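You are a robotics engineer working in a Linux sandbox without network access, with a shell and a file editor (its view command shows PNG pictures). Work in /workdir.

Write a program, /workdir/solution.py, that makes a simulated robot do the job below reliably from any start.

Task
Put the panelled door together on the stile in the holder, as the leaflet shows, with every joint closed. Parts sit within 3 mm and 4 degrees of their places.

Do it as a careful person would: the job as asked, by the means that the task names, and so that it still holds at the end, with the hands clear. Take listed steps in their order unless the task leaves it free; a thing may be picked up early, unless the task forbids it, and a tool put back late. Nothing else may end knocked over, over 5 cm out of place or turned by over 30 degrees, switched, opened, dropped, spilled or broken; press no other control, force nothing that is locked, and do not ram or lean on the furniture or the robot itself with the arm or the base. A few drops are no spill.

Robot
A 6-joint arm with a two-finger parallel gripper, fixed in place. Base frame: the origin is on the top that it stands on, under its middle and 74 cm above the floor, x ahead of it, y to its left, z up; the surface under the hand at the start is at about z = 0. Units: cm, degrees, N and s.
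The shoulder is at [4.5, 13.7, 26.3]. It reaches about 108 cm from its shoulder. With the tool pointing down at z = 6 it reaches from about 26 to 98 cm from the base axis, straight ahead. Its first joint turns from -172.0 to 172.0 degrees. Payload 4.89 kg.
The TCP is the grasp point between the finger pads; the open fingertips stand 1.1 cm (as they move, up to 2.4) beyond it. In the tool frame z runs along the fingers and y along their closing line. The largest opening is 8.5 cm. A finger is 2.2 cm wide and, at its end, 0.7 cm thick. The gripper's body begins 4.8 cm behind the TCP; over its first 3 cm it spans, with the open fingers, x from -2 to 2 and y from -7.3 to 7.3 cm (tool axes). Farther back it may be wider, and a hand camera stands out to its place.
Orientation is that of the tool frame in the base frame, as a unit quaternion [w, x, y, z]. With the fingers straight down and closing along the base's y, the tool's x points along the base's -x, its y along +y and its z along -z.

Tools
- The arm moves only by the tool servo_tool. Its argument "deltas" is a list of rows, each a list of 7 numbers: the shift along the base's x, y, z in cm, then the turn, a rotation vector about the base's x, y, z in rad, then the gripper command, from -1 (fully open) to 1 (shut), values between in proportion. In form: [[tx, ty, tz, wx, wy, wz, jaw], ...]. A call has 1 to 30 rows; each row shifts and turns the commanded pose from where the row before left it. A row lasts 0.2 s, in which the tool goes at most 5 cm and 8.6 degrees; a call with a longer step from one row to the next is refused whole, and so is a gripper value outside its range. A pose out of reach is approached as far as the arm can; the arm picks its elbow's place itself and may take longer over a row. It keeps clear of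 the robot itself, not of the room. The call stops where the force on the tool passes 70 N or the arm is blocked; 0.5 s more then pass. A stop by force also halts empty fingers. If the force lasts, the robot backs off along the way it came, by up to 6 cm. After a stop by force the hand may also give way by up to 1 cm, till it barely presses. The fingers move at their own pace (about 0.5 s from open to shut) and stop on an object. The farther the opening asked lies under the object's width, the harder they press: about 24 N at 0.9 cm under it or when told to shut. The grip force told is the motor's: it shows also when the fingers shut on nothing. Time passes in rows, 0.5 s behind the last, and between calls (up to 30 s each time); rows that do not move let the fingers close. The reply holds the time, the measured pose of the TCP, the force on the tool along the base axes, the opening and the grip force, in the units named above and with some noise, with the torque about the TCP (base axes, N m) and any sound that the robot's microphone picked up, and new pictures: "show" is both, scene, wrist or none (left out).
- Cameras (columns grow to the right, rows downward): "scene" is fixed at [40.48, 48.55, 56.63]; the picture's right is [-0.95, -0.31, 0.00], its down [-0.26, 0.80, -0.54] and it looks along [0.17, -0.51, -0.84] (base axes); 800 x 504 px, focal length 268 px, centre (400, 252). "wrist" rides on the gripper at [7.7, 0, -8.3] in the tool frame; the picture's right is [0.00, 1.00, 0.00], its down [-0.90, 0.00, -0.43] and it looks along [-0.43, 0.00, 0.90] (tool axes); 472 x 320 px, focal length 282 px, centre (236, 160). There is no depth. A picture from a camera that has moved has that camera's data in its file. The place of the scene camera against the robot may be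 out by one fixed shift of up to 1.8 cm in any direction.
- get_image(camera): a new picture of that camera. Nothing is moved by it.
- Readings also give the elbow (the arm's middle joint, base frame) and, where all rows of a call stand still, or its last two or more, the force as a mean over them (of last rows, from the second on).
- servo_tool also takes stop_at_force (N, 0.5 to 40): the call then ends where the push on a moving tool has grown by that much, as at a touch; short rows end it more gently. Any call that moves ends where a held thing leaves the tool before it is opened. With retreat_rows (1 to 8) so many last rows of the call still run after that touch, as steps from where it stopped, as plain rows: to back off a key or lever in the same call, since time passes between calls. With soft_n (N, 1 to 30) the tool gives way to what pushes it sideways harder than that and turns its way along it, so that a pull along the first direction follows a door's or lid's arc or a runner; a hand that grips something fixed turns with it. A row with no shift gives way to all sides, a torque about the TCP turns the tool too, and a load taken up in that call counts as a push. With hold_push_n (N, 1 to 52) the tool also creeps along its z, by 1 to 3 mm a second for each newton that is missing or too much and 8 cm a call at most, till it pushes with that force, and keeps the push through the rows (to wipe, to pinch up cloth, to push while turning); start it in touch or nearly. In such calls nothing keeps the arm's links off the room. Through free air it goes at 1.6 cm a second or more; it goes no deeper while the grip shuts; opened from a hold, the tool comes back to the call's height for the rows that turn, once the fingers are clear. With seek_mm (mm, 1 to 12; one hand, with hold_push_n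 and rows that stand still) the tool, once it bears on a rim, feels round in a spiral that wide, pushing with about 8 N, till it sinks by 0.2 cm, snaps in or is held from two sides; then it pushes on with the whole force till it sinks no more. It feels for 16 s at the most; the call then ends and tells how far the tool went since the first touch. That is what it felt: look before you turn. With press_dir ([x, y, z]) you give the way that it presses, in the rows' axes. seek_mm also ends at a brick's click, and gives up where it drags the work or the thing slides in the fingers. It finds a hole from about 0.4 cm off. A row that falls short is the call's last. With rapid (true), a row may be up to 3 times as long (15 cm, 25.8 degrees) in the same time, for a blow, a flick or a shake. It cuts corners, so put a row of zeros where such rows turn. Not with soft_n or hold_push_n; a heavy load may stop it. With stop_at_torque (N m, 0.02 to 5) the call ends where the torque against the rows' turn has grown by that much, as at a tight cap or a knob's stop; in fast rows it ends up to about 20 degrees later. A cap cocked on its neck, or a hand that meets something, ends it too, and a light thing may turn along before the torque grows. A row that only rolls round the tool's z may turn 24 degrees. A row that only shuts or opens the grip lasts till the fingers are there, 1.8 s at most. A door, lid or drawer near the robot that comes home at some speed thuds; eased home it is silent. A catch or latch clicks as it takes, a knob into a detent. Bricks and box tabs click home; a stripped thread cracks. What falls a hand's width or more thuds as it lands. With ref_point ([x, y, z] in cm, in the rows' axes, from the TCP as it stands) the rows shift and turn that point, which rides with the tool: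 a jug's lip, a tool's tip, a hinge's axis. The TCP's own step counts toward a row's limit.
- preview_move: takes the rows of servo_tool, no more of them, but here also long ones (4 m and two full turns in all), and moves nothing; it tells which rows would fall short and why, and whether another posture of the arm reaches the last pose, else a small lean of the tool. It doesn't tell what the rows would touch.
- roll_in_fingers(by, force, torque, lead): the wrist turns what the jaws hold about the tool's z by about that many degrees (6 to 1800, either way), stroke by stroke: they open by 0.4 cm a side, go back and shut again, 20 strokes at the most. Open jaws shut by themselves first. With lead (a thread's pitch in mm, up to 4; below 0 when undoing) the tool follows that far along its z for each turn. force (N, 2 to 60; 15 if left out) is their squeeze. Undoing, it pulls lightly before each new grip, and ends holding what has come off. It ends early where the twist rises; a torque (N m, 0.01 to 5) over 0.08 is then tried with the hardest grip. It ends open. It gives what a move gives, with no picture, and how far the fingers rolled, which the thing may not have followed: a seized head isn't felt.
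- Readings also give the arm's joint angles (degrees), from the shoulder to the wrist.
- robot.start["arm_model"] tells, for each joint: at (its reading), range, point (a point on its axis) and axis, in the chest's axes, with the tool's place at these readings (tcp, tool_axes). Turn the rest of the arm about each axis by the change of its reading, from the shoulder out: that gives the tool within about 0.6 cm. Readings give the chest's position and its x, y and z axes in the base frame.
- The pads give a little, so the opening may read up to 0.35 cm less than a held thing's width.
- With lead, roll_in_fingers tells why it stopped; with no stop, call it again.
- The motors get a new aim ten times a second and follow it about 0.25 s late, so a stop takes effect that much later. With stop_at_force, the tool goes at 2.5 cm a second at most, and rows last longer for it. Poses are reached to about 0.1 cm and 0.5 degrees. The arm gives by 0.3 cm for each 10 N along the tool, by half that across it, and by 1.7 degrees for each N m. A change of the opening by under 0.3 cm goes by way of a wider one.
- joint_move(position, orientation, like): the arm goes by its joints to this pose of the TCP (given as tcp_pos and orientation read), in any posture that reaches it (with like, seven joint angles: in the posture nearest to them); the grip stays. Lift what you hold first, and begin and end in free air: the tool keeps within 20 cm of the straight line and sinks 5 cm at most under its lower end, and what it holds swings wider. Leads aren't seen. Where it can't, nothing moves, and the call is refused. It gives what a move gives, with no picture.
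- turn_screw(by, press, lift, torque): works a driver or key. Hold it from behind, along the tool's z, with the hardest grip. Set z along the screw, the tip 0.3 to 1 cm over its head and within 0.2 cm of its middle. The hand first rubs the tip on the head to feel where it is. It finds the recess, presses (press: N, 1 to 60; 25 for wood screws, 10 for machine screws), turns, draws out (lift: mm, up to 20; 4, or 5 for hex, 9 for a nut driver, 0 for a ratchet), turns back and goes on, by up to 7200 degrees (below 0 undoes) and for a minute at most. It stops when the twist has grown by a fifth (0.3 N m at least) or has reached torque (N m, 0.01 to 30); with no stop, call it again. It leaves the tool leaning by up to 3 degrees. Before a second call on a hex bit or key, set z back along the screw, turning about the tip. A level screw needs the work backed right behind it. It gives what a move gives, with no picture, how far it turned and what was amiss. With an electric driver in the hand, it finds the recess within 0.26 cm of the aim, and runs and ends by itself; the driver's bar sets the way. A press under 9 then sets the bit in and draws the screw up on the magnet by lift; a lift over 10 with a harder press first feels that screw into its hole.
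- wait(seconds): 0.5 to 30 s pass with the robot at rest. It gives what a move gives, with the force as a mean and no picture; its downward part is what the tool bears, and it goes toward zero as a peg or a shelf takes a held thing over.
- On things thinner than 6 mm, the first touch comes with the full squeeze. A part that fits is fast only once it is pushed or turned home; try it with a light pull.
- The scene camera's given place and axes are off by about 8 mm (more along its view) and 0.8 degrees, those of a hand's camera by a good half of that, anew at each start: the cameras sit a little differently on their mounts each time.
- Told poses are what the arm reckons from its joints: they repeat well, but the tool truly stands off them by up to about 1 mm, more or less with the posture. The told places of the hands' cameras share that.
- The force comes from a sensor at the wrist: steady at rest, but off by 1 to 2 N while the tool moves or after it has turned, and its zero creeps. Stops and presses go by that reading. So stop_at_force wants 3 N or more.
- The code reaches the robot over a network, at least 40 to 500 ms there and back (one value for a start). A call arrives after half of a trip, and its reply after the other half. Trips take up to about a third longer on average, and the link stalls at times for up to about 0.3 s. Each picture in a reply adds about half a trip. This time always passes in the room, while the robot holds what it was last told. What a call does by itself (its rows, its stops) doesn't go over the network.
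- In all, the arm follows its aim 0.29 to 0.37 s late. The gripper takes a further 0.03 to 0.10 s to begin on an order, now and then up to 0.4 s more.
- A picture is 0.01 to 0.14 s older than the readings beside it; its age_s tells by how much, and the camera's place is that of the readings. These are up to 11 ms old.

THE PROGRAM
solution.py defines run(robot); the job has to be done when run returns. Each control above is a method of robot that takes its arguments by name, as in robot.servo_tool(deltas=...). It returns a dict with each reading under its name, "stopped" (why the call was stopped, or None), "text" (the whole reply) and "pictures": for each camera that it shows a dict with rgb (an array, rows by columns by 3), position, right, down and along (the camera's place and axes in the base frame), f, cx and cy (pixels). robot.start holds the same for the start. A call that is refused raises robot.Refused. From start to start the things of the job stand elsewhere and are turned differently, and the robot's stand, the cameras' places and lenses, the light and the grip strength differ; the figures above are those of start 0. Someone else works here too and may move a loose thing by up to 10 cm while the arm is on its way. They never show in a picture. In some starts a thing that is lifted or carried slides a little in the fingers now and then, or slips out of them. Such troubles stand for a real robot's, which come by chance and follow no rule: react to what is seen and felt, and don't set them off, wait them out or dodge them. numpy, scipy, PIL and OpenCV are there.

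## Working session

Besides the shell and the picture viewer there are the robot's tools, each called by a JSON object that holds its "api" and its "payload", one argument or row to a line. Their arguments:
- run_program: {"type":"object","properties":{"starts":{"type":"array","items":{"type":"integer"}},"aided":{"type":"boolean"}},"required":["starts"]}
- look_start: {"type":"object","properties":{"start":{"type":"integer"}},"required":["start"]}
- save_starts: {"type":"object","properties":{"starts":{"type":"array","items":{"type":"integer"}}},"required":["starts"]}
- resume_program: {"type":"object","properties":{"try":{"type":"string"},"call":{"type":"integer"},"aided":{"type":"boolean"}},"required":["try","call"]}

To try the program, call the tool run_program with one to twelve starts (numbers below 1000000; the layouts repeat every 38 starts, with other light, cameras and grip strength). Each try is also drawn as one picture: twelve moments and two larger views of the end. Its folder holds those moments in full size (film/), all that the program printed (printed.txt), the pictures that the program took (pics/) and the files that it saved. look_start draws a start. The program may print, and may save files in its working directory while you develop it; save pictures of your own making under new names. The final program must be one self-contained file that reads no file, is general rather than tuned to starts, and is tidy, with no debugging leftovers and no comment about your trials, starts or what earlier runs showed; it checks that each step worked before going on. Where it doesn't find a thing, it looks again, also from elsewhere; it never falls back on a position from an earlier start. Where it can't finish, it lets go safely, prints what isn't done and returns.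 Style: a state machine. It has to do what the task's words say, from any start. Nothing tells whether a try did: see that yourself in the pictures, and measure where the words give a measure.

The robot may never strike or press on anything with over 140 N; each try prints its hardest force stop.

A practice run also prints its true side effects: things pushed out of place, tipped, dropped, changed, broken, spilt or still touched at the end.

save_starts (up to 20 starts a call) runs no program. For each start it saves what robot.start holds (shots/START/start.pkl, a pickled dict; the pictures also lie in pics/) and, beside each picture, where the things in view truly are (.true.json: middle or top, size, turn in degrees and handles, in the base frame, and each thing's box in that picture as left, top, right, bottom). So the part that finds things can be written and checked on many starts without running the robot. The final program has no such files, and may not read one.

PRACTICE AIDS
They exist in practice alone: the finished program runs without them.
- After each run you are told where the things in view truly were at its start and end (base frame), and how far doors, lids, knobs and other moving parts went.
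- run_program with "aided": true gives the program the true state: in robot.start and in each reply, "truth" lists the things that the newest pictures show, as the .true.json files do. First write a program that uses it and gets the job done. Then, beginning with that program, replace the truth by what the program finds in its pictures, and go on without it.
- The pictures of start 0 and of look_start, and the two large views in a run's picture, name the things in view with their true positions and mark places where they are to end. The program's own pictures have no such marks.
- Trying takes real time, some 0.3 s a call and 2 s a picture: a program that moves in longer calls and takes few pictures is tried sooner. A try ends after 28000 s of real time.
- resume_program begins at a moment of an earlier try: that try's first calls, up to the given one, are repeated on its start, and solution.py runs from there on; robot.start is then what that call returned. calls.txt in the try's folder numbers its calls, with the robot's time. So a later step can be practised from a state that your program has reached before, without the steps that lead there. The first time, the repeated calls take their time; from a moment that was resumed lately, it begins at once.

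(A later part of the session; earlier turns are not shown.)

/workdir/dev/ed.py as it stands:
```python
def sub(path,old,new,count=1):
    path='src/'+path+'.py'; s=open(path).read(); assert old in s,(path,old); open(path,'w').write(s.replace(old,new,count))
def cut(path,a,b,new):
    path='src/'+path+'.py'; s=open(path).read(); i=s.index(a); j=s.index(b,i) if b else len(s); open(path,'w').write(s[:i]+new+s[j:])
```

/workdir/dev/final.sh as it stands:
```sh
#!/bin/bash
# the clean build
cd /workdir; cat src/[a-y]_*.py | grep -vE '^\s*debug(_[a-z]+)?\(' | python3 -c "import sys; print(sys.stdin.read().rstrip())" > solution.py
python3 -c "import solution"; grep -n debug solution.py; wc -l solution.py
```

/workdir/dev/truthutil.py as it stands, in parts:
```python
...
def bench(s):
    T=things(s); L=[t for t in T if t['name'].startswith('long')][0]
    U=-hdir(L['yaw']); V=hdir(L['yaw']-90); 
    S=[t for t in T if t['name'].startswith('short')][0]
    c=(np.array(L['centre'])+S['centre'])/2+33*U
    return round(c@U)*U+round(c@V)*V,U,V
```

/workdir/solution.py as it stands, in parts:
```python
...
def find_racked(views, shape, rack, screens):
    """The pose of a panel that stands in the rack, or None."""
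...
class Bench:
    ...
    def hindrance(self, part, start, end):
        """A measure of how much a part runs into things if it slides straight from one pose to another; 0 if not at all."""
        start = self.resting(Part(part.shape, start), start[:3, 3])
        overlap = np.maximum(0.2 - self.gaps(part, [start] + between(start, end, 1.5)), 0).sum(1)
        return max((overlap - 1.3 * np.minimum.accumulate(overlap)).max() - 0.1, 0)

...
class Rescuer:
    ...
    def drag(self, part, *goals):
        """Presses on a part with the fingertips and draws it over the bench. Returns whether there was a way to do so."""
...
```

```bash
cd /workdir && sed -n '1,24p' solution.py; sed -n '556,924p' solution.py; sed -n '1467p;1999p' solution.py
```

```text
"""Puts a panelled door together on the stile in the holder.

The order is the leaflet's: stile, twin-grooved rail, end rails, panels, closing stile.
Lengths are in cm, angles in degrees and forces in N; a pose is a 4 x 4 matrix in the base frame.
"""
import collections
import contextlib
import copy
import itertools
from dataclasses import dataclass, field

import cv2
import numpy as np
from scipy.ndimage import gaussian_filter1d
from scipy.optimize import least_squares
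from scipy.spatial import KDTree
from scipy.spatial.transform import Rotation


class Trouble(Exception):
    """A step did not work; the state machine decides what follows."""


# ---------------------------------------------------------------------------------------------

# ---------------------------------------------------------------------------------------------
# Pictures
# ---------------------------------------------------------------------------------------------

GAMMA = 2.2
ON_TABLE = np.eye(6)[[0, 1, 5]]


class View:
    """A picture, with the place from which it was taken."""

    def __init__(self, picture, mount=np.eye(4), screens=()):
        self.rgb = np.asarray(picture["rgb"], np.float32)
        self.told = pose(axes_from(picture["along"], np.asarray(picture["right"])), picture["position"])
        self.camera = self.told @ mount
        self.focal = picture["f"]
        self.centre = np.array([picture["cx"], picture["cy"]]) - 0.5
        self.screens = list(screens)

    @property
    def eye(self):
        return self.camera[:3, 3]

    def relative_to(self, tool):
        """The same picture with its told place given in the tool's frame, and nothing counted as hidden."""
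        view = copy.copy(self)
        view.camera = view.told = inverse(tool) @ self.told
        view.screens = []
        return view

    def project(self, points, camera=None):
        local = apply(inverse(self.camera if camera is None else camera), points)
        return self.centre + self.focal * local[..., :2] / np.maximum(local[..., 2:], 1e-3)

    def on_plane(self, pixels, height):
        """Where the rays through pixels meet a level plane."""
        flat = (np.asarray(pixels, float) - self.centre) / self.focal
        rays = flat @ self.camera[:3, :2].T + self.camera[:3, 2]
        return self.eye + rays * (height - self.eye[2]) / np.minimum(rays[..., 2:], -1e-3)

    def frames(self, points, border=3):
        pixels = self.project(points)
        return ((pixels > border) & (pixels < np.array(self.rgb.shape[1::-1]) - 1 - border)).all(-1)

    def shows(self, points, screens=(), border=3):
        visible = self.frames(points, border)
        for screen in [*self.screens, *screens]:
            visible &= ~screen.hides(points, self.eye)
        return visible

    def open_pixels(self, screens):
        """A mask of the pixels through which the bench is seen past the fingers and the screens."""
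        return self.shows(self.on_plane(np.indices(self.rgb.shape[1::-1]).T, 0), screens)

    def at(self, pixels):
        """Colours at a 2-D array of pixel positions."""
        if not pixels.size:
            return np.zeros((*pixels.shape[:2], 3))
        return cv2.remap(self.rgb, pixels.astype(np.float32), None, cv2.INTER_LINEAR, borderMode=cv2.BORDER_REPLICATE)

    def colours(self, points):
        return self.at(self.project(points)[None])[0]


def lightness(colours):
    return np.log(colours[..., 0] + 12)


def warmth(colours):
    return np.log((colours[..., 0] + 4) / (colours[..., 2] + 4))


def is_wood(view, colours):
    """Which colours are warmer than the usual one of the picture, which is the bench's."""
    return warmth(colours) > min(np.median(warmth(view.rgb[::4, ::4])) + 0.07, 0.19)


def find_rectangles(view, half, height, around, radius, count=6, cell=0.3, tone=lightness):
    """Poses of wood-coloured level rectangles of a given size that stand out by their tone, the most distinct first."""
    span = np.arange(-radius - half[0], radius + half[0], cell)
    grid = np.stack(np.broadcast_arrays(around[0] + span, around[1] + span[:, None], height), -1)
    colours, shown = view.at(view.project(grid)), view.frames(grid)
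    slope = np.dstack(np.gradient(cv2.GaussianBlur(tone(colours), (0, 0), 1.1))[::-1]) * shown[..., None]
    slope /= np.maximum(np.linalg.norm(slope, axis=-1, keepdims=True), 0.06)
    layers = np.dstack([slope, is_wood(view, colours) & shown]).astype(np.float32)
    size, middle = (len(span), len(span)), (len(span) - 1) / 2
    long, short = (int(round(h / cell)) for h in half)
    best, best_angle = np.zeros(size, np.float32), np.zeros(size)
    for angle in np.arange(0, 180, 1.5 if half[0] > 10 else 4):
        warp = cv2.getRotationMatrix2D((middle, middle), angle, 1)
        sx, sy, wood = cv2.split(cv2.warpAffine(layers, warp, size))
        cos, sin, _ = heading(angle).astype(np.float32)
        ends = cv2.blur(cos * sx + sin * sy, (1, 2 * short - 1))
        flanks = cv2.blur(cos * sy - sin * sx, (2 * long - 1, 1))
        sides = np.array([np.roll(ends, long, 1), -np.roll(ends, -long, 1),
                          np.roll(flanks, short, 0), -np.roll(flanks, -short, 0)])
        score = (0.7 * sides.mean(0) + 0.3 * sides.min(0)) * cv2.blur(wood, (2 * long - 1, 2 * short - 1))
        score = cv2.warpAffine(score, warp, size, flags=cv2.INTER_LINEAR | cv2.WARP_INVERSE_MAP)
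        best_angle[score > best] = angle
        best = np.maximum(best, score)
    best[np.linalg.norm(grid[..., :2] - around[:2], axis=-1) > radius] = 0
    found = []
    while len(found) < count and best.max() > 0.25:
        row, column = np.unravel_index(best.argmax(), size)
        found.append((float(best[row, column]), pose(rotation(UP, best_angle[row, column]), grid[row, column])))
        cv2.circle(best, (int(column), int(row)), int(2.5 / cell), 0, -1)
    return found


class Match:
    """The visible edge points of a shape, and the steps in a picture within reach pixels across each of them.

    An edge of a "lit" shape is a step from light to dark on its upper faces; else it is any change of colour.
    """

    def __init__(self, view, shape, frame, reach, screens=(), lit=True):
        edges = shape.edges
        points, faces = apply(frame, edges["point"]), edges["facing"] @ frame[:3, :3].T
        keep = ((unit(view.eye - points) * faces).sum(1) > 0.1) & view.shows(points, [*screens, *shape.at(frame)])
        if lit and shape.boxes:
            keep &= faces[:, 2] > 0.7
        self.view, self.edges, self.reach = view, edges[keep], reach
        points, faces, outward = points[keep], faces[keep], self.edges["outward"] @ frame[:3, :3].T
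        self.pixels = view.project(points)
        tangents = unit(view.project(points + 0.02 * np.cross(faces, outward)) - self.pixels)
        self.normals = tangents[:, ::-1] * [1, -1]
        self.normals *= np.sign(((view.project(points + 0.02 * outward) - self.pixels) * self.normals).sum(1))[:, None]
        offsets = np.arange(-reach - 3, reach + 3.1, 0.5)
        across = self.pixels[:, None] + self.normals[:, None] * offsets[:, None]
        colours = np.mean([view.at(across + tangents[:, None] * t) for t in (-1.2, 0, 1.2)], 0) + 12
        contrast, drop = (-2 * gaussian_filter1d(tone, 1.5, axis=1, order=1) for tone in (np.log(colours), colours ** GAMMA))
        contrast, drop = (step[..., 0] if lit else np.abs(step).mean(-1) for step in (contrast, drop))
        self.strength = np.tanh(np.maximum(contrast, 0) / 0.15)
        peak = (drop >= np.roll(drop, 1, 1)) & (drop > np.roll(drop, -1, 1)) & (np.abs(offsets) <= reach)
        peak &= drop >= 0.4 * lit * (drop * peak).max(1, keepdims=True)
        merit = np.where(peak & (contrast > 0.035), np.minimum(contrast, 0.12) * (1 - 0.5 * np.abs(offsets) / reach), 0)
        best, rows = np.clip(merit.argmax(1), 1, len(offsets) - 2), np.arange(len(points))
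        before, top, after = drop[rows, best - 1], drop[rows, best], drop[rows, best + 1]
        self.offsets = offsets[best] + 0.25 * (before - after) / np.minimum(before - 2 * top + after, -1e-9)
        self.found = merit.max(1) > 0

    def shifts(self, frame, camera=None):
        """By how many pixels the edge points move across their edges if the shape or the camera stands otherwise."""
        return ((self.view.project(apply(frame, self.edges["point"]), camera) - self.pixels) * self.normals).sum(1)

    def errors(self, frame, camera=None):
        return (self.shifts(frame, camera) - self.offsets)[self.found]


def vote(views, shape, frame, spans, screens=(), lit=True, reach=20):
    """The pose within +/- spans (three rows of shift and turn) at which a shape's edges meet the most contrast."""
    grid = np.array(list(itertools.product(np.linspace(-1, 1, 23), repeat=3)), np.float32)
    score = -0.5 * np.abs(grid).sum(1)
    for view in views:
        match = Match(view, shape, frame, reach, screens, lit)
        rates = np.array([10 * match.shifts(stepped(frame, span / 10)) for span in spans], np.float32)
        columns = np.clip(2 * (grid @ rates + reach + 3) + 0.5, 0, match.strength.shape[1] - 1).astype(int)
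        score += match.strength[np.arange(len(match.edges)), columns].sum(1)
    return stepped(frame, grid[score.argmax()] @ spans)


def fit(views, shape, frame, freedom=ON_TABLE, reaches=(9, 4, 2), screens=(), lit=True):
    """Moves a pose along the given freedoms till the shape's edges lie on those in the pictures.

    Returns the pose, the share of the visible edges that the pictures bear out, and how many sides were in view.
    """
    stiffness = 0.3 * np.linalg.norm(freedom * [1, 1, 1, 8, 8, 8], axis=1)
    for reach in reaches:
        matches = [Match(view, shape, frame, reach, screens, lit) for view in views]

        def errors(amounts):
            moved = stepped(frame, amounts @ freedom)
            return np.concatenate([match.errors(moved) for match in matches] + [amounts * stiffness])

        amounts = least_squares(errors, np.zeros(len(freedom)), loss="cauchy", f_scale=reach / 5, max_nfev=15).x
        frame = stepped(frame, amounts @ freedom)
    sides = np.concatenate([match.edges["side"] for match in matches])
    borne_out = np.concatenate([m.edges["side"][m.found][np.abs(m.errors(frame)) < 1.1] for m in matches])
    shares = [(borne_out == side).sum() / count for side, count in enumerate(np.bincount(sides)) if count >= 3]
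    return frame, float(np.mean(shares)) if shares else 0.0, len(shares)


def search(maps, judge, edges, start, spans, count=6000):
    """Tries random poses within +/- spans of a start, then more and more closely round the best of them.

    maps pairs views with an array of their size; judge scores its values just inside and outside the edges.
    Edges under the bench top count against a pose. Returns the best pose and its score.
    """
    random = np.random.default_rng(0)
    frames = np.tile(start, (count, 1, 1))
    for share, margin in ((1, 1.0), (0.25, 0.8), (0.15, 0.6), (0.1, 0.45), (0.05, 0.35), (0.025, 0.3), (0.012, 0.3)):
        frames = stepped(frames, random.uniform(-share, share, (len(frames), len(spans))) @ spans)
        pairs = edges["point"] + np.multiply.outer([-margin, margin], edges["outward"])
        points = pairs[:, None] @ frames[:, :3, :3].transpose(0, 2, 1) + frames[:, None, :3, 3]
        score = 0.3 * np.minimum(points[..., 2].mean(0).min(1), 0)
        for view, values in maps:
            pixels = np.clip(view.project(points) + 1.5, 0, np.array(values.shape[::-1]) + 1).astype(int)
            inside, outside = np.pad(values, 1, constant_values=np.nan)[pixels[..., 1], pixels[..., 0]]
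            score += np.nan_to_num(judge(inside, outside)).mean(1) / len(maps)
        frames = np.repeat(frames[np.argsort(-score)[:50]], 25, axis=0)
    return frames[0], score.max()


# ---------------------------------------------------------------------------------------------
# Finding things in pictures
# ---------------------------------------------------------------------------------------------

FLAT = rotation(EX, 90)
LIES = {  # shape: (half size of the upper face, its height, the part's possible axes) for each way to lie
    STILE: [((17.5, 2), 2, [FLAT]), ((17.5, 1), 4, [np.eye(3), rotation(EX, 180)])],
    RAIL: [((6, 2), 2, [rotation(UP, 90) @ FLAT]), ((6, 1), 4, [rotation(EY, -90)])],
}


def calibrate(views, tools, shape, frame):
    """How the wrist camera truly sits, and the holder's pose, from views of the holder and the open fingers."""
    riding, fingers = [view.relative_to(tool) for view, tool in zip(views, tools)], np.eye(4)
    for span in (1.1, 0.5):
        fingers = vote(riding, FINGERS, fingers, span * np.eye(6)[:3], reach=int(45 * span))
    mount = inverse(fingers @ riding[0].told) @ riding[0].told
    for reach in (14, 7, 3, 2, 2):
        for view in views + riding:
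            view.camera = view.told @ mount
        holder = [Match(view, shape, frame, reach) for view in views]
        pads = [(Match(view, FINGERS, np.eye(4), min(reach, 3)), np.eye(4)) for view in riding]

        def errors(x):
            camera, moved = stepped(mount, x[:6]), stepped(frame, np.r_[x[6:9], 0, 0, x[9]])
            pairs = [(match, moved) for match in holder] + pads
            return np.concatenate([m.errors(at, m.view.told @ camera) for m, at in pairs] + [x])

        x = least_squares(errors, np.zeros(10), loss="cauchy", f_scale=reach / 5, max_nfev=15).x
        mount, frame = stepped(mount, x[:6]), stepped(frame, np.r_[x[6:9], 0, 0, x[9]])
    return mount, frame


def best_first(found):
    return [thing for _, thing in sorted(found, key=lambda item: -item[0])]


def find_lying(view, shape, screens, least_sides):
    """Poses of the parts of one shape that lie on the bench with so many sides in view, the best borne out first."""
    found = []
    for half, height, ways in LIES[shape]:
        for score, top in find_rectangles(view, half, height, view.on_plane(view.centre, 0), 42):
            if score > 0.42 and all(solid.distance(top[:3, 3] - UP) > 0 for solid in screens):
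                asides = (0, 0.7, -0.7, 1.4, -1.4) if half[1] < 2 else (0,)
                guesses = [top @ pose(axes, [0, aside, -height / 2]) for axes in ways for aside in asides]
                fits = [fit([view], shape, guess, reaches=(4, 2, 2), screens=screens) for guess in guesses]
                found += [(support + 0.03 * sides, frame) for frame, support, sides in fits if support > 0.8 and sides >= least_sides]
    return best_first(found)


def guess_leaning(views, shape, bench):
    """Rough poses of raised parts, each with the eye that saw it; those where the bench should be bare come first."""
    guesses = []
    for view, (half, height, ways), tone in itertools.product(views, LIES[shape], (lightness, warmth)):
        for score, top in find_rectangles(view, half, height + 2, view.on_plane(view.centre, 0), 36, 10, tone=tone):
            behind = view.on_plane(view.project(apply(top, np.outer(np.linspace(-half[0], half[0], 9), EX))), 0)
            bare = view.shows(behind, bench.solids()).mean()
            if bench.carries(behind, 3).mean() > 0.5:
                guesses += [(score + 0.3 * bare, (top @ pose(axes, -height / 2 * UP), view.eye)) for axes in ways]
    return [(guess, eye) for guess, eye in best_first(guesses) if bench.room(Part(shape, guess)) > -1.3]


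def find_leaning(views, shape, bench):
    """Poses of parts of one shape that lie anyhow, as on top of something, the best borne out first."""
    maps = [(view, np.where(view.open_pixels(()), lightness(view.rgb), np.nan)) for view in views]
    tried, found = [], []
    for guess, eye in guess_leaning(views, shape, bench):
        seeing = [pair for pair in maps if pair[0].frames(guess[:3, 3], 25)]
        if len(seeing) < 2 or len(tried) > 29 or any(remoteness(guess, other) < 2 for other in tried):
            continue
        tried.append(guess)
        edges = shape.edges[shape.edges["facing"] @ guess[2, :3] > 0.7][::2]
        spans = np.diag([1.5, 1.5, 0, 0.35, 0.35, 0.1])
        spans[2, :3] = 2.5 * unit(eye - guess[:3, 3])
        frame, _ = search(seeing, lambda inside, outside: np.tanh(4 * (inside - outside)), edges, guess, spans)
        frame, support, sides = fit([view for view, _ in seeing], shape, frame, np.eye(6), (3, 2, 2), bench.solids())
        if support > 0.7 and sides >= 4:
            found.append((support + 0.02 * sides, frame))
    return best_first(found)


def tints(view, percentile):
    """The red, green and blue of a picture as multiples of its usual colour."""
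    rgb = cv2.GaussianBlur(view.rgb, (0, 0), 1) + 4
    return np.moveaxis(rgb / np.percentile(rgb[::4, ::4], percentile, axis=(0, 1)), -1, 0)


def walnut(view):
    red, green, _ = tints(view, 50)
    return (red > 1.26 * green) & (green < 1.0) & (red > 0.25)


def paper(view):
    red, _, blue = tints(view, 40)
    return (blue > 1.45) & (blue > 0.85 * red)


def find_board(maps, half, start, spans, count=6000):
    """The pose of a thin rectangle that covers just the ones of the maps, and how well it does."""
    edges = np.concatenate(outline(np.zeros(3), half[0] * EX, half[2] * UP))[2::4]
    return search(maps, lambda inside, outside: 1.5 * inside - 0.5 - 0.6 * (outside == 1), edges, start, spans, count)


def walnut_places(views, screens, height, allowed):
    """The middles of the patches of walnut colour that the screens do not explain, the largest first."""
    points = np.zeros((0, 3))
    for view in views:
        mask = (walnut(view) & view.open_pixels(screens)).astype(np.uint8)
        mask = cv2.morphologyEx(mask, cv2.MORPH_OPEN, np.ones((5, 5)))
        points = np.vstack([points, view.on_plane(np.argwhere(mask[::6, ::6])[:, ::-1] * 6, height)])
    points, places = points[allowed(points)], []
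    while len(places) < 3 and len(points) > 5:
        crowd = max(KDTree(points).query_ball_point(points, 12), key=len)
        if len(crowd) > 5:
            places.append(points[crowd].mean(0))
        points = np.delete(points, crowd, axis=0)
    return places


def find_racked(views, shape, rack, screens):
    """The pose of a panel that stands in the rack, or None."""
    maps = [(view, 1.0 * (walnut(view) & view.open_pixels(screens))) for view in views]
    frame, score = find_board(maps, shape.boxes[0].half, shifted(rack, PANEL_IN_RACK * UP), ON_TABLE * [9, 9, 0, 0, 0, 1.6])
    frame = vote(views, shape, frame, ON_TABLE * [1.2, 1.2, 0, 0, 0, 0.15], lit=False)
    frame, support, sides = fit(views, shape, frame, reaches=(2, 1.5), lit=False)
    return frame if score > 0.3 and support > 0.55 and sides >= 3 else None


def find_fallen(views, shape, place, bench):
    """The pose of a panel that lies or leans near a place, or None."""
    maps = [(view, np.where(walnut(view), np.where(view.open_pixels(bench.brown_things()), 1, 0.5),
                            np.where(view.open_pixels(bench.solids()), 0, np.nan))) for view in views]
    spans = np.diag([4, 4, 4, 1.2, 1.2, 1.6])
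    frame, _ = find_board(maps, shape.boxes[0].half, pose(FLAT, place + 3 * UP), spans, 40000)
    frame, score = find_board(maps, shape.boxes[0].half, frame, 0.4 * spans)
    return frame if score > 0.35 and bench.room(Part(shape, frame)) > -2.5 else None


def shows_groove(view, frame, outward, along, screens):
    """Whether a part's narrow face is banded by a groove; None if the picture leaves it in doubt."""
    across, offsets = np.cross(outward, along), np.r_[-0.65, np.linspace(-0.3, 0.3, 7), 0.65]
    line = 2 * outward + np.outer(np.linspace(-5, 5, 25), along)
    line = line[view.shows(apply(frame, line - 0.8 * across), screens) & view.shows(apply(frame, line + 0.8 * across), screens)]
    if len(line) < 10:
        return None
    light = np.array([np.median(lightness(view.colours(apply(frame, line + offset * across)))) for offset in offsets])
    banding = np.ptp(light - np.interp(offsets, offsets[[0, -1]], light[[0, -1]]))
    return None if 0.17 < banding < 0.33 else bool(banding > 0.25)


def mortise_side(view, frame):
    """Above 0 if a stile's middle mortise shows at +x in its groove, below 0 if at -x.

    It may look darker or lighter than the groove's floor, so it is known by the sharp steps at its two ends.
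    """
    eye, floor = apply(inverse(frame), view.eye), np.arange(-7, 7, 0.04)
    mouth = floor + (eye[0] - floor) * GROOVE_DEPTH / (eye[2] - 2 + GROOVE_DEPTH)
    grid = np.stack(np.broadcast_arrays(mouth, np.linspace(-0.1, 0.3, 5)[:, None] * np.sign(eye[1]), 2), -1)
    light = np.log(view.at(view.project(apply(frame, grid))).mean(-1) + 12)
    steps = 12.5 * (gaussian_filter1d(light, 5, order=1) - gaussian_filter1d(light, 20, order=1))
    patch = np.sqrt(np.maximum(-(np.roll(steps, 29, 1) * np.roll(steps, -29, 1)).mean(0), 0))
    ahead, behind = (patch[np.abs(floor - x) < 0.6].max() for x in (MIDDLE_MORTISE, -MIDDLE_MORTISE))
    return ahead - behind


                frame = find_racked(views, shape, bench.rack, [solid for part in [*others, *found.values()] for solid in part.boxes])
                if not any(self.bench.hindrance(panel, *leg) for leg in ((start, via), (via, spot))) and self.drag(panel, via, spot):
```

```bash
cd /workdir && python - <<'E'
exec(open('dev/ed.py').read())
sub('f_find','''found += [(support + 0.03 * sides, frame) for frame, support, sides in fits if support > 0.8 and sides >= least_sides]''',
'''found += [(support + 0.03 * sides, frame) for frame, support, sides in fits
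                          if support > 0.8 and sides >= least_sides]''')
sub('i_survey','''                frame = find_racked(views, shape, bench.rack, [solid for part in [*others, *found.values()] for solid in part.boxes])''',
'''                frame = find_racked(views, shape, bench.rack,
                                    [solid for part in [*others, *found.values()] for solid in part.boxes])''')
sub('k_rescue','''                if not any(self.bench.hindrance(panel, *leg) for leg in ((start, via), (via, spot))) and self.drag(panel, via, spot):''',
'''                hindered = any(self.bench.hindrance(panel, *leg) for leg in ((start, via), (via, spot)))
                if not hindered and self.drag(panel, via, spot):''')
E
dev/final.sh; python dev/unused.py; cp solution.py dev/solution_071.py; cp -r src src_bak_071
```

```text
2292 solution.py
unused defs []
unused globals []
unused attrs set()
long lines []
```

{"api": "run_program", "payload": {
  "starts": [143,144,145,146,147,148,149,150,151,152,153,154]
}}

```text
start 143: the program ran to its end; ended at 2011 s after 931 calls; force stops 0; side effects: none; picture: runs/071_start143/film.png
truly, at the start (base frame, cm): door stile middle [19.0, 45.1, 1.0], turned -95.0 degrees; end rail middle [24.8, 67.7, 1.0], turned -91.0 degrees; end rail middle [23.4, 83.0, 1.0], turned -99.0 degrees; twin-grooved rail middle [24.4, 73.9, 1.0], turned -85.0 degrees; long walnut panel middle [34.5, 9.0, 8.6], turned -90.0 degrees; short walnut panel middle [25.5, 9.0, 8.6], turned -90.0 degrees; door stile middle [39.9, 42.5, 2.0], turned 81.0 degrees
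truly, at the end (base frame, cm): door stile middle [30.1, 42.1, 19.2], turned -90.0 degrees; end rail middle [30.1, 57.6, 11.2], turned -90.0 degrees; end rail middle [30.1, 26.6, 11.2], turned 90.0 degrees; twin-grooved rail middle [30.1, 38.6, 11.2], turned 90.0 degrees; long walnut panel middle [30.0, 48.1, 11.2], turned -90.0 degrees; short walnut panel middle [30.1, 32.7, 11.2], turned -90.0 degrees; door stile middle [30.1, 42.1, 3.2], turned -90.0 degrees; leaflet middle [57.5, 64.4, 13.3], turned -91.0 degrees
choose: the rail is no longer where it was seen
take: the rail slipped out of the fingers
join: the arm does not reach its pose
join: the first tenon is not in the stile's groove
The door is together, and every joint was felt closed.

start 144: the program ran to its end; ended at 1536 s after 684 calls; force stops 0; side effects: none; picture: runs/071_start144/film.png
truly, at the start (base frame, cm): door stile middle [47.9, -14.6, 1.0], turned 175.0 degrees; end rail middle [71.2, -32.9, 1.0], turned 179.0 degrees; end rail middle [89.7, -18.2, 1.0], turned 171.0 degrees; twin-grooved rail middle [79.0, -31.1, 1.0], turned -173.0 degrees; long walnut panel middle [14.0, -34.5, 8.6], turned 180.0 degrees; short walnut panel middle [14.0, -25.5, 8.6], turned 180.0 degrees; door stile middle [34.3, -42.2, 2.0], turned -2.0 degrees
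truly, at the end (base frame, cm): door stile middle [47.1, -30.0, 19.2], turned -180.0 degrees; end rail middle [62.6, -30.0, 11.2], turned 180.0 degrees; end rail middle [31.6, -30.0, 11.2], turned 0.0 degrees; twin-grooved rail middle [43.6, -30.0, 11.2], turned -180.0 degrees; long walnut panel middle [53.1, -30.0, 11.2], turned -180.0 degrees; short walnut panel middle [37.7, -30.0, 11.2], turned 180.0 degrees; door stile middle [47.1, -30.0, 3.2], turned 180.0 degrees; leaflet middle [77.9, -56.5, 13.3], turned 179.0 degrees
The door is together, and every joint was felt closed.

start 145: the program ran to its end; ended at 1323 s after 683 calls; force stops 0; side effects: none; picture: runs/071_start145/film.png
truly, at the start (base frame, cm): door stile middle [16.0, 50.5, 1.0], turned -80.0 degrees; end rail middle [27.2, 73.3, 1.0], turned -90.0 degrees; end rail middle [24.8, 89.0, 1.0], turned -82.0 degrees; twin-grooved rail middle [28.7, 79.5, 1.0], turned -90.0 degrees; long walnut panel middle [34.5, 14.0, 8.6], turned -90.0 degrees; short walnut panel middle [25.5, 14.0, 8.6], turned -90.0 degrees; door stile middle [30.0, 47.0, 3.2], turned -90.0 degrees
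truly, at the end (base frame, cm): door stile middle [30.0, 47.1, 19.2], turned -90.0 degrees; end rail middle [30.0, 31.5, 11.2], turned 90.0 degrees; end rail middle [30.1, 62.6, 11.2], turned -90.0 degrees; twin-grooved rail middle [30.0, 43.5, 11.2], turned -90.0 degrees; long walnut panel middle [30.0, 53.1, 11.2], turned -90.0 degrees; short walnut panel middle [30.0, 37.6, 11.2], turned -90.0 degrees; door stile middle [30.0, 47.0, 3.2], turned -90.0 degrees; leaflet middle [54.7, 77.3, 13.3], turned -84.0 degrees
take: the rail slipped out of the fingers
take: the rail is no longer where it was seen
The door is together, and every joint was felt closed.

start 146: the program ran to its end; ended at 1296 s after 668 calls; force stops 0; side effects: none; picture: runs/071_start146/film.png
truly, at the start (base frame, cm): door stile middle [37.5, -18.6, 1.0], turned 175.0 degrees; end rail middle [72.6, -22.7, 1.0], turned 178.0 degrees; end rail middle [91.5, -21.5, 1.0], turned 155.0 degrees; twin-grooved rail middle [80.9, -29.4, 1.0], turned 169.0 degrees; long walnut panel middle [14.0, -34.5, 8.6], turned -180.0 degrees; short walnut panel middle [14.0, -25.5, 8.6], turned -180.0 degrees; door stile middle [47.0, -30.0, 3.2], turned -180.0 degrees
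truly, at the end (base frame, cm): door stile middle [47.0, -30.1, 19.2], turned 180.0 degrees; end rail middle [31.5, -30.1, 11.2], turned 0.0 degrees; end rail middle [62.5, -30.1, 11.2], turned 180.0 degrees; twin-grooved rail middle [43.5, -30.1, 11.2], turned 180.0 degrees; long walnut panel middle [53.1, -30.1, 11.2], turned 180.0 degrees; short walnut panel middle [37.6, -30.0, 11.2], turned 180.0 degrees; door stile middle [47.0, -30.0, 3.2], turned 180.0 degrees; leaflet middle [82.6, -52.8, 13.3], turned -170.0 degrees
The door is together, and every joint was felt closed.

start 147: the program ran to its end; ended at 1256 s after 607 calls; force stops 0; side effects: none; picture: runs/071_start147/film.png
truly, at the start (base frame, cm): door stile middle [33.4, 9.6, 1.0], turned -137.0 degrees; end rail middle [67.4, 22.5, 1.0], turned -138.0 degrees; end rail middle [77.7, 37.0, 1.0], turned -115.0 degrees; twin-grooved rail middle [70.9, 30.8, 1.0], turned -142.0 degrees; long walnut panel middle [27.2, -21.6, 8.6], turned -135.0 degrees; short walnut panel middle [20.9, -15.2, 8.6], turned -135.0 degrees; door stile middle [47.4, 4.9, 3.2], turned -135.0 degrees
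truly, at the end (base frame, cm): door stile middle [47.5, 5.0, 19.2], turned -135.0 degrees; end rail middle [58.4, 15.9, 11.2], turned -135.0 degrees; end rail middle [36.5, -6.0, 11.2], turned 45.0 degrees; twin-grooved rail middle [45.0, 2.5, 11.2], turned 45.0 degrees; long walnut panel middle [51.8, 9.3, 11.2], turned -135.0 degrees; short walnut panel middle [40.8, -1.7, 11.2], turned 45.0 degrees; door stile middle [47.5, 5.0, 3.2], turned -135.0 degrees; leaflet middle [79.5, 3.8, 13.3], turned -140.0 degrees
The door is together, and every joint was felt closed.

start 148: the program ran to its end; ended at 1321 s after 678 calls; force stops 0; side effects: none; picture: runs/071_start148/film.png
truly, at the start (base frame, cm): door stile middle [51.0, -20.9, 1.0], turned -175.0 degrees; end rail middle [73.9, -24.3, 1.0], turned -180.0 degrees; end rail middle [87.8, -28.8, 1.0], turned 174.0 degrees; twin-grooved rail middle [80.3, -30.3, 1.0], turned 180.0 degrees; long walnut panel middle [14.0, -34.5, 8.6], turned 180.0 degrees; short walnut panel middle [14.0, -25.5, 8.6], turned 180.0 degrees; door stile middle [35.0, -41.9, 2.0], turned -175.0 degrees
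truly, at the end (base frame, cm): door stile middle [47.1, -30.1, 19.2], turned -180.0 degrees; end rail middle [31.6, -30.1, 11.2], turned 0.0 degrees; end rail middle [62.6, -30.1, 11.2], turned -180.0 degrees; twin-grooved rail middle [43.6, -30.1, 11.2], turned -180.0 degrees; long walnut panel middle [53.0, -30.0, 11.2], turned -180.0 degrees; short walnut panel middle [37.7, -30.1, 11.2], turned -180.0 degrees; door stile middle [47.0, -30.0, 3.2], turned 180.0 degrees; leaflet middle [77.5, -53.0, 13.3], turned -172.0 degrees
The door is together, and every joint was felt closed.

start 149: the program ran to its end; ended at 1172 s after 624 calls; force stops 0; side effects: none; picture: runs/071_start149/film.png
truly, at the start (base frame, cm): door stile middle [20.8, 34.0, 1.0], turned -94.0 degrees; end rail middle [27.6, 58.4, 1.0], turned -90.0 degrees; end rail middle [26.5, 75.4, 1.0], turned -89.0 degrees; twin-grooved rail middle [23.5, 68.0, 1.0], turned -87.0 degrees; long walnut panel middle [34.5, -1.0, 8.6], turned -90.0 degrees; short walnut panel middle [25.5, -1.0, 8.6], turned -90.0 degrees; door stile middle [30.0, 32.0, 3.2], turned -90.0 degrees; leaflet middle [53.0, 68.1, 13.3], turned -87.0 degrees
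truly, at the end (base frame, cm): door stile middle [30.1, 32.1, 19.2], turned -90.0 degrees; end rail middle [30.1, 16.6, 11.2], turned 90.0 degrees; end rail middle [30.1, 47.6, 11.2], turned -90.0 degrees; twin-grooved rail middle [30.1, 28.6, 11.2], turned 90.0 degrees; long walnut panel middle [30.1, 38.1, 11.2], turned -90.0 degrees; short walnut panel middle [30.1, 22.7, 11.2], turned 90.0 degrees; door stile middle [30.1, 32.0, 3.2], turned -90.0 degrees; leaflet middle [53.0, 68.1, 13.3], turned -87.0 degrees
The door is together, and every joint was felt closed.

start 150: the program ran to its end; ended at 1597 s after 769 calls; force stops 0; side effects: none; picture: runs/071_start150/film.png
truly, at the start (base frame, cm): door stile middle [37.1, -8.1, 1.0], turned -35.0 degrees; end rail middle [21.0, 25.9, 1.0], turned -36.0 degrees; end rail middle [8.5, 38.6, 1.0], turned -23.0 degrees; twin-grooved rail middle [12.6, 28.7, 1.0], turned -52.0 degrees; long walnut panel middle [64.0, -15.2, 8.6], turned -45.0 degrees; short walnut panel middle [57.6, -21.6, 8.6], turned -45.0 degrees; door stile middle [37.5, 4.9, 3.2], turned -45.0 degrees; leaflet middle [38.4, 40.2, 13.3], turned -43.0 degrees
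truly, at the end (base frame, cm): door stile middle [37.6, 5.0, 19.2], turned -45.0 degrees; end rail middle [26.6, 15.9, 11.2], turned -45.0 degrees; end rail middle [48.5, -6.0, 11.2], turned 135.0 degrees; twin-grooved rail middle [40.0, 2.5, 11.2], turned 135.0 degrees; long walnut panel middle [33.3, 9.1, 11.2], turned -45.0 degrees; short walnut panel middle [44.2, -1.7, 11.2], turned -45.0 degrees; door stile middle [37.5, 5.0, 3.2], turned -45.0 degrees; leaflet middle [38.4, 40.2, 13.3], turned -43.0 degrees
feel_for_part: the middle rail was not found
feel_for_part: the end rail by the long panel was not found
feel_for_part: the end rail by the long panel was not found
The door is together, and every joint was felt closed.

start 151: the program ran to its end; ended at 1347 s after 645 calls; force stops 0; side effects: none; picture: runs/071_start151/film.png
truly, at the start (base frame, cm): door stile middle [11.1, 43.3, 1.0], turned -103.0 degrees; end rail middle [24.2, 72.4, 1.0], turned -102.0 degrees; end rail middle [14.5, 87.7, 1.0], turned -81.0 degrees; twin-grooved rail middle [24.0, 80.5, 1.0], turned -89.0 degrees; long walnut panel middle [29.5, 14.0, 8.6], turned -90.0 degrees; short walnut panel middle [20.5, 14.0, 8.6], turned -90.0 degrees; door stile middle [25.0, 47.0, 3.2], turned -90.0 degrees; leaflet middle [48.2, 74.3, 13.3], turned -81.0 degrees
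truly, at the end (base frame, cm): door stile middle [25.0, 47.1, 19.2], turned -90.0 degrees; end rail middle [25.0, 31.6, 11.2], turned 90.0 degrees; end rail middle [25.0, 62.6, 11.2], turned -90.0 degrees; twin-grooved rail middle [25.0, 43.6, 11.2], turned -90.0 degrees; long walnut panel middle [25.0, 53.1, 11.2], turned -90.0 degrees; short walnut panel middle [25.0, 37.7, 11.2], turned -90.0 degrees; door stile middle [25.1, 47.1, 3.2], turned -90.0 degrees; leaflet middle [48.2, 74.3, 13.3], turned -81.0 degrees
take: the rail is no longer where it was seen
The door is together, and every joint was felt closed.

start 152: the program ran to its end; ended at 1464 s after 684 calls; force stops 0; side effects: none; picture: runs/071_start152/film.png
truly, at the start (base frame, cm): door stile middle [37.0, 22.9, 1.0], turned -151.0 degrees; end rail middle [63.3, 32.8, 1.0], turned -138.0 degrees; end rail middle [71.7, 47.8, 1.0], turned -160.0 degrees; twin-grooved rail middle [69.6, 37.1, 1.0], turned -136.0 degrees; long walnut panel middle [27.2, -14.5, 8.6], turned -135.0 degrees; short walnut panel middle [20.9, -8.1, 8.6], turned -135.0 degrees; door stile middle [47.4, 12.0, 3.2], turned -135.0 degrees
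truly, at the end (base frame, cm): door stile middle [47.5, 12.0, 19.2], turned -135.0 degrees; end rail middle [36.5, 1.1, 11.2], turned 45.0 degrees; end rail middle [58.4, 23.0, 11.2], turned -135.0 degrees; twin-grooved rail middle [45.0, 9.6, 11.2], turned 45.0 degrees; long walnut panel middle [51.8, 16.3, 11.2], turned -135.0 degrees; short walnut panel middle [40.8, 5.4, 11.2], turned 45.0 degrees; door stile middle [47.5, 12.0, 3.2], turned -135.0 degrees; leaflet middle [79.5, 10.1, 13.3], turned -127.0 degrees
join: the stile slipped out of the fingers
The door is together, and every joint was felt closed.

start 153: the program ran to its end; ended at 1424 s after 711 calls; force stops 0; side effects: none; picture: runs/071_start153/film.png
truly, at the start (base frame, cm): door stile middle [33.1, 7.2, 1.0], turned -121.0 degrees; end rail middle [55.5, 29.7, 1.0], turned -127.0 degrees; end rail middle [79.1, 36.8, 1.0], turned -167.0 degrees; twin-grooved rail middle [73.8, 27.7, 1.0], turned -133.0 degrees; long walnut panel middle [27.2, -21.6, 8.6], turned -135.0 degrees; short walnut panel middle [20.9, -15.2, 8.6], turned -135.0 degrees; door stile middle [48.8, -4.0, 2.0], turned -132.0 degrees; leaflet middle [82.9, 4.5, 13.3], turned -139.0 degrees
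truly, at the end (base frame, cm): door stile middle [47.4, 4.9, 19.2], turned -135.0 degrees; end rail middle [36.4, -6.1, 11.2], turned 45.0 degrees; end rail middle [58.3, 15.8, 11.2], turned -135.0 degrees; twin-grooved rail middle [44.9, 2.4, 11.2], turned 45.0 degrees; long walnut panel middle [51.6, 9.1, 11.2], turned -135.0 degrees; short walnut panel middle [40.6, -1.9, 11.2], turned 45.0 degrees; door stile middle [47.4, 4.9, 3.2], turned -135.0 degrees; leaflet middle [82.9, 4.5, 13.3], turned -139.0 degrees
The door is together, and every joint was felt closed.

start 154: the program ran to its end; ended at 1127 s after 633 calls; force stops 0; side effects: none; picture: runs/071_start154/film.png
truly, at the start (base frame, cm): door stile middle [43.4, -15.8, 1.0], turned -177.0 degrees; end rail middle [72.7, -18.7, 1.0], turned -170.0 degrees; end rail middle [91.9, -26.4, 1.0], turned 143.0 degrees; twin-grooved rail middle [80.7, -24.6, 1.0], turned 177.0 degrees; long walnut panel middle [14.0, -34.5, 8.6], turned -180.0 degrees; short walnut panel middle [14.0, -25.5, 8.6], turned -180.0 degrees; door stile middle [47.0, -30.0, 3.2], turned -180.0 degrees
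truly, at the end (base frame, cm): door stile middle [47.1, -30.0, 19.2], turned 180.0 degrees; end rail middle [31.6, -30.0, 11.2], turned 0.0 degrees; end rail middle [62.6, -30.1, 11.2], turned 180.0 degrees; twin-grooved rail middle [43.6, -30.0, 11.2], turned 180.0 degrees; long walnut panel middle [53.2, -30.0, 11.2], turned -180.0 degrees; short walnut panel middle [37.7, -30.0, 11.2], turned 180.0 degrees; door stile middle [47.1, -30.0, 3.2], turned 180.0 degrees; leaflet middle [74.6, -51.3, 13.3], turned 178.0 degrees
The door is together, and every joint was felt closed.
```

```bash
cd /workdir && cmp solution.py dev/solution_071.py && ls runs/071_start143 && python - <<'E'
import numpy as np
# top stile, end rail, end rail, twin rail, long, short, bottom stile: x,y,z,turn
E={143:[(30.1,42.1,19.2,-90),(30.1,57.6,11.2,-90),(30.1,26.6,11.2,90),(30.1,38.6,11.2,90),(30.0,48.1,11.2,-90),(30.1,32.7,11.2,-90),(30.1,42.1,3.2,-90)],
144:[(47.1,-30,19.2,-180),(62.6,-30,11.2,180),(31.6,-30,11.2,0),(43.6,-30,11.2,-180),(53.1,-30,11.2,-180),(37.7,-30,11.2,180),(47.1,-30,3.2,180)],
145:[(30,47.1,19.2,-90),(30,31.5,11.2,90),(30.1,62.6,11.2,-90),(30,43.5,11.2,-90),(30,53.1,11.2,-90),(30,37.6,11.2,-90),(30,47,3.2,-90)],
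146:[(47,-30.1,19.2,180),(31.5,-30.1,11.2,0),(62.5,-30.1,11.2,180),(43.5,-30.1,11.2,180),(53.1,-30.1,11.2,180),(37.6,-30,11.2,180),(47,-30,3.2,180)],
147:[(47.5,5,19.2,-135),(58.4,15.9,11.2,-135),(36.5,-6,11.2,45),(45,2.5,11.2,45),(51.8,9.3,11.2,-135),(40.8,-1.7,11.2,45),(47.5,5,3.2,-135)],
148:[(47.1,-30.1,19.2,-180),(31.6,-30.1,11.2,0),(62.6,-30.1,11.2,-180),(43.6,-30.1,11.2,-180),(53,-30,11.2,-180),(37.7,-30.1,11.2,-180),(47,-30,3.2,180)],
149:[(30.1,32.1,19.2,-90),(30.1,16.6,11.2,90),(30.1,47.6,11.2,-90),(30.1,28.6,11.2,90),(30.1,38.1,11.2,-90),(30.1,22.7,11.2,90),(30.1,32,3.2,-90)],
150:[(37.6,5,19.2,-45),(26.6,15.9,11.2,-45),(48.5,-6,11.2,135),(40,2.5,11.2,135),(33.3,9.1,11.2,-45),(44.2,-1.7,11.2,-45),(37.5,5,3.2,-45)],
151:[(25,47.1,19.2,-90),(25,31.6,11.2,90),(25,62.6,11.2,-90),(25,43.6,11.2,-90),(25,53.1,11.2,-90),(25,37.7,11.2,-90),(25.1,47.1,3.2,-90)],
152:[(47.5,12,19.2,-135),(36.5,1.1,11.2,45),(58.4,23,11.2,-135),(45,9.6,11.2,45),(51.8,16.3,11.2,-135),(40.8,5.4,11.2,45),(47.5,12,3.2,-135)],
153:[(47.4,4.9,19.2,-135),(36.4,-6.1,11.2,45),(58.3,15.8,11.2,-135),(44.9,2.4,11.2,45),(51.6,9.1,11.2,-135),(40.6,-1.9,11.2,45),(47.4,4.9,3.2,-135)],
154:[(47.1,-30,19.2,180),(31.6,-30,11.2,0),(62.6,-30.1,11.2,180),(43.6,-30,11.2,180),(53.2,-30,11.2,-180),(37.7,-30,11.2,180),(47.1,-30,3.2,180)]}
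for s,P in E.items():
    P=np.array(P,float); b=P[-1]; a=np.radians(b[3]); R=np.array([[np.cos(a),-np.sin(a),0],[np.sin(a),np.cos(a),0],[0,0,1]])
    L=(P[:-1,:3]-b[:3])@R
    want=np.array([(0,0,16),(15.5*np.sign(L[1,0]),0,8),(15.5*np.sign(L[2,0]),0,8),(3.5,0,8),(-6,0,8),(9.5,0,8)])
    turn=(P[:-1,3]-b[3]+90)%360-90
    print(s,'worst mm %.1f'%(10*np.linalg.norm(L-want,axis=1).max()),'top turn',turn[0],'end rails',[(round(L[i,0]),turn[i]) for i in (1,2)])
E
for d in runs/071_*; do echo $d $(grep -ci "thud" $d/calls.txt) $(grep -c "left the tool" $d/calls.txt); done; head -3 runs/071_start143/calls.txt | cut -c1-200
```

```text
calls.txt
film
film.png
pics
printed.txt
solution.py
143 worst mm 1.0 top turn 0.0 end rails [(-16, np.float64(0.0)), (16, np.float64(180.0))]
144 worst mm 1.0 top turn 0.0 end rails [(-16, np.float64(0.0)), (16, np.float64(180.0))]
145 worst mm 1.4 top turn 0.0 end rails [(16, np.float64(180.0)), (-16, np.float64(0.0))]
146 worst mm 1.4 top turn 0.0 end rails [(16, np.float64(180.0)), (-16, np.float64(0.0))]
147 worst mm 0.9 top turn 0.0 end rails [(-15, np.float64(0.0)), (16, np.float64(180.0))]
148 worst mm 2.2 top turn 0.0 end rails [(15, np.float64(180.0)), (-16, np.float64(0.0))]
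149 worst mm 2.0 top turn 0.0 end rails [(15, np.float64(180.0)), (-16, np.float64(0.0))]
150 worst mm 1.5 top turn 0.0 end rails [(-15, np.float64(0.0)), (16, np.float64(180.0))]
151 worst mm 1.4 top turn 0.0 end rails [(16, np.float64(180.0)), (-16, np.float64(0.0))]
152 worst mm 1.2 top turn 0.0 end rails [(15, np.float64(180.0)), (-15, np.float64(0.0))]
153 worst mm 1.2 top turn 0.0 end rails [(16, np.float64(180.0)), (-15, np.float64(0.0))]
154 worst mm 1.0 top turn 0.0 end rails [(16, np.float64(180.0)), (-16, np.float64(0.0))]
runs/071_start143 0 0
runs/071_start144 0 0
runs/071_start145 0 0
runs/071_start146 0 0
runs/071_start147 0 0
runs/071_start148 0 0
runs/071_start149 0 0
runs/071_start150 0 0
runs/071_start151 0 0
runs/071_start152 0 0
runs/071_start153 0 0
runs/071_start154 0 0
1 1.4 s servo_tool
2 1.9 s get_image
3 5.4 s servo_tool
```

View /workdir/runs/071_start143/film.png

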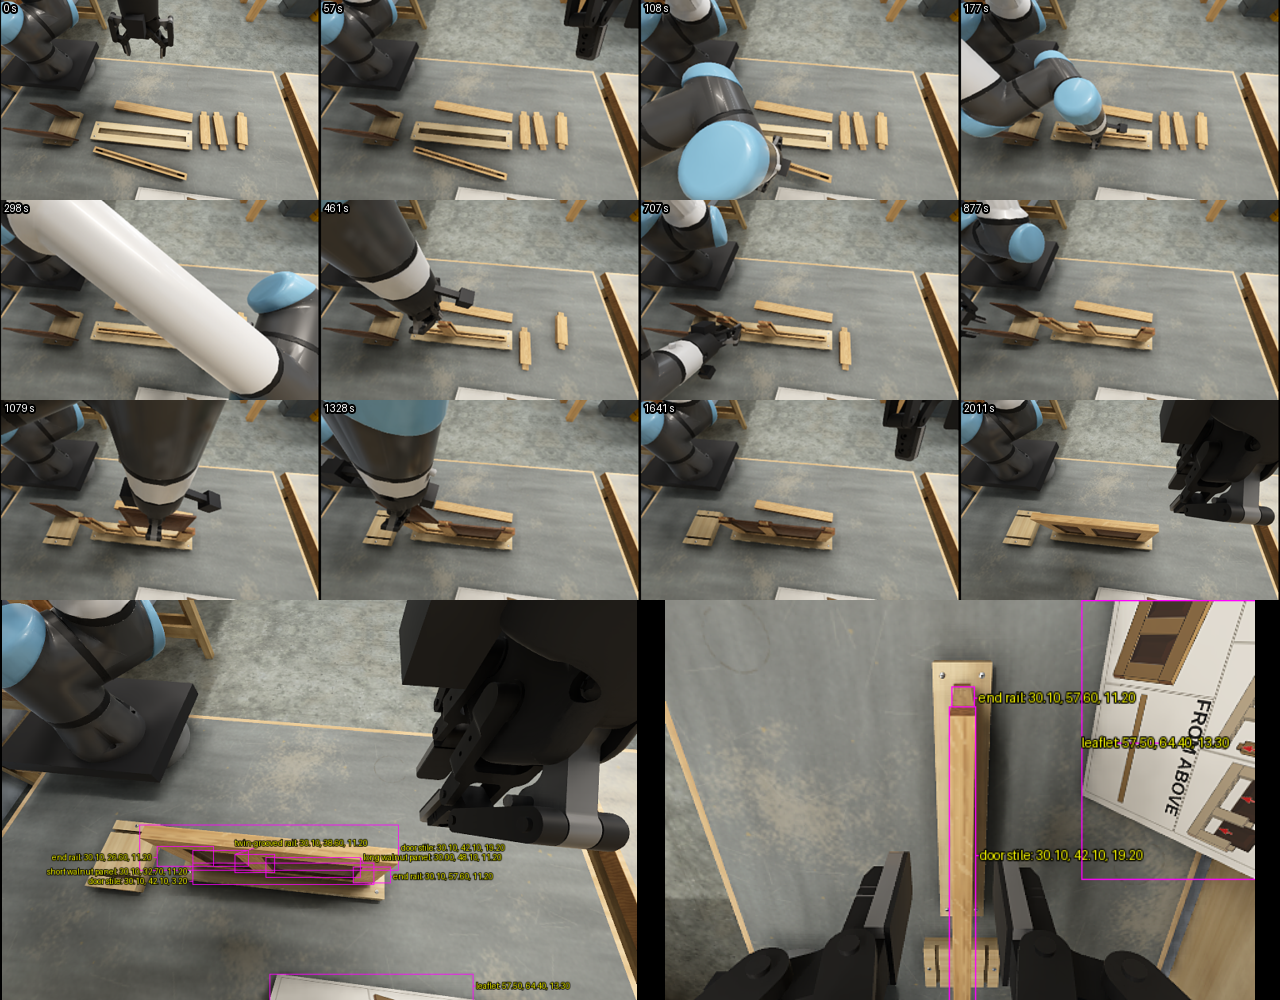

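View /workdir/runs/071_start150/film.png

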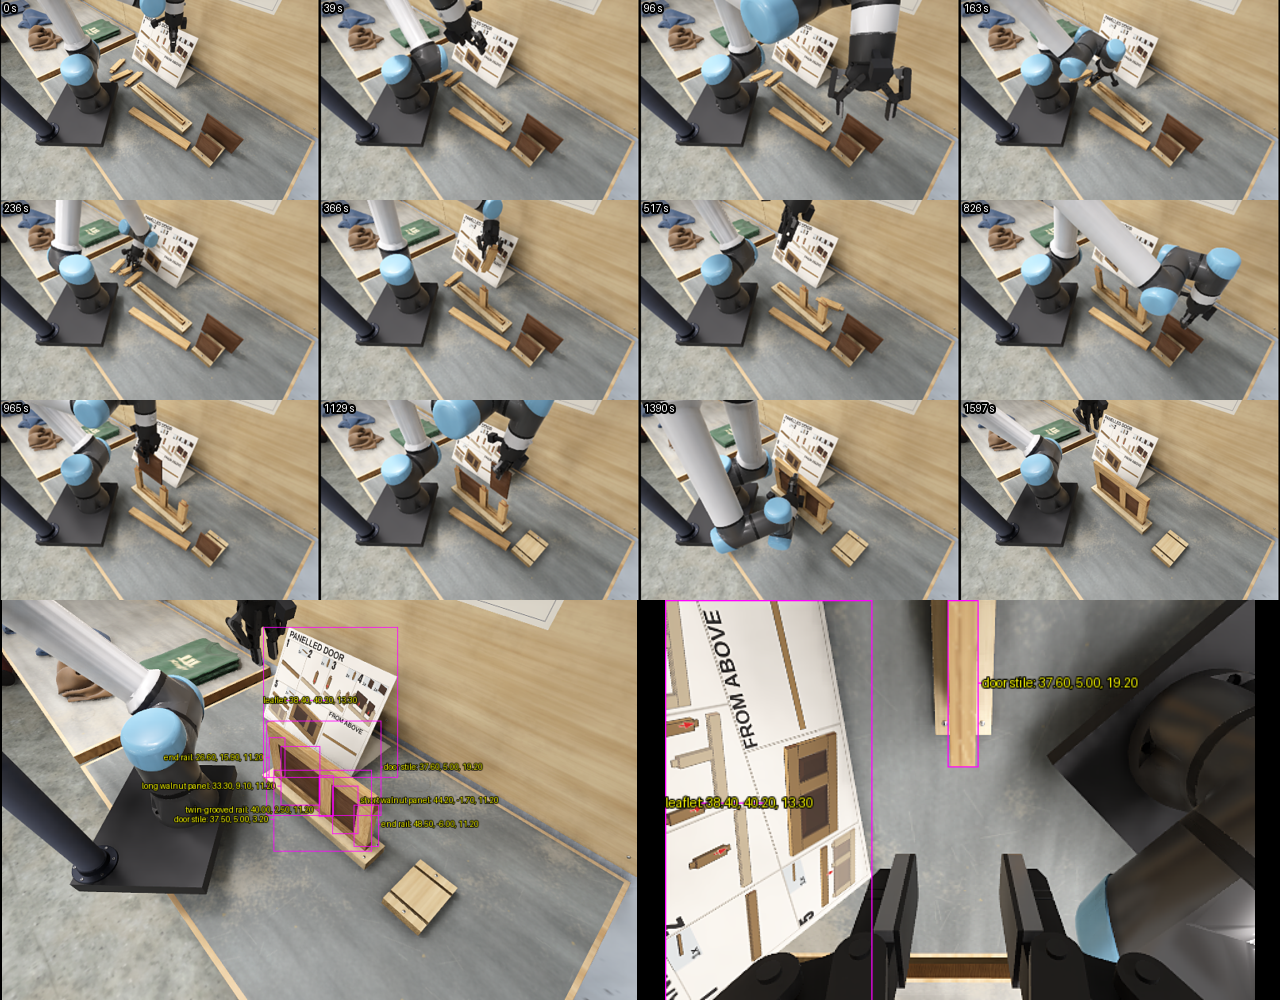

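```bash
cd /workdir && cmp solution.py runs/071_start143/solution.py && echo same
```

```text
same
```

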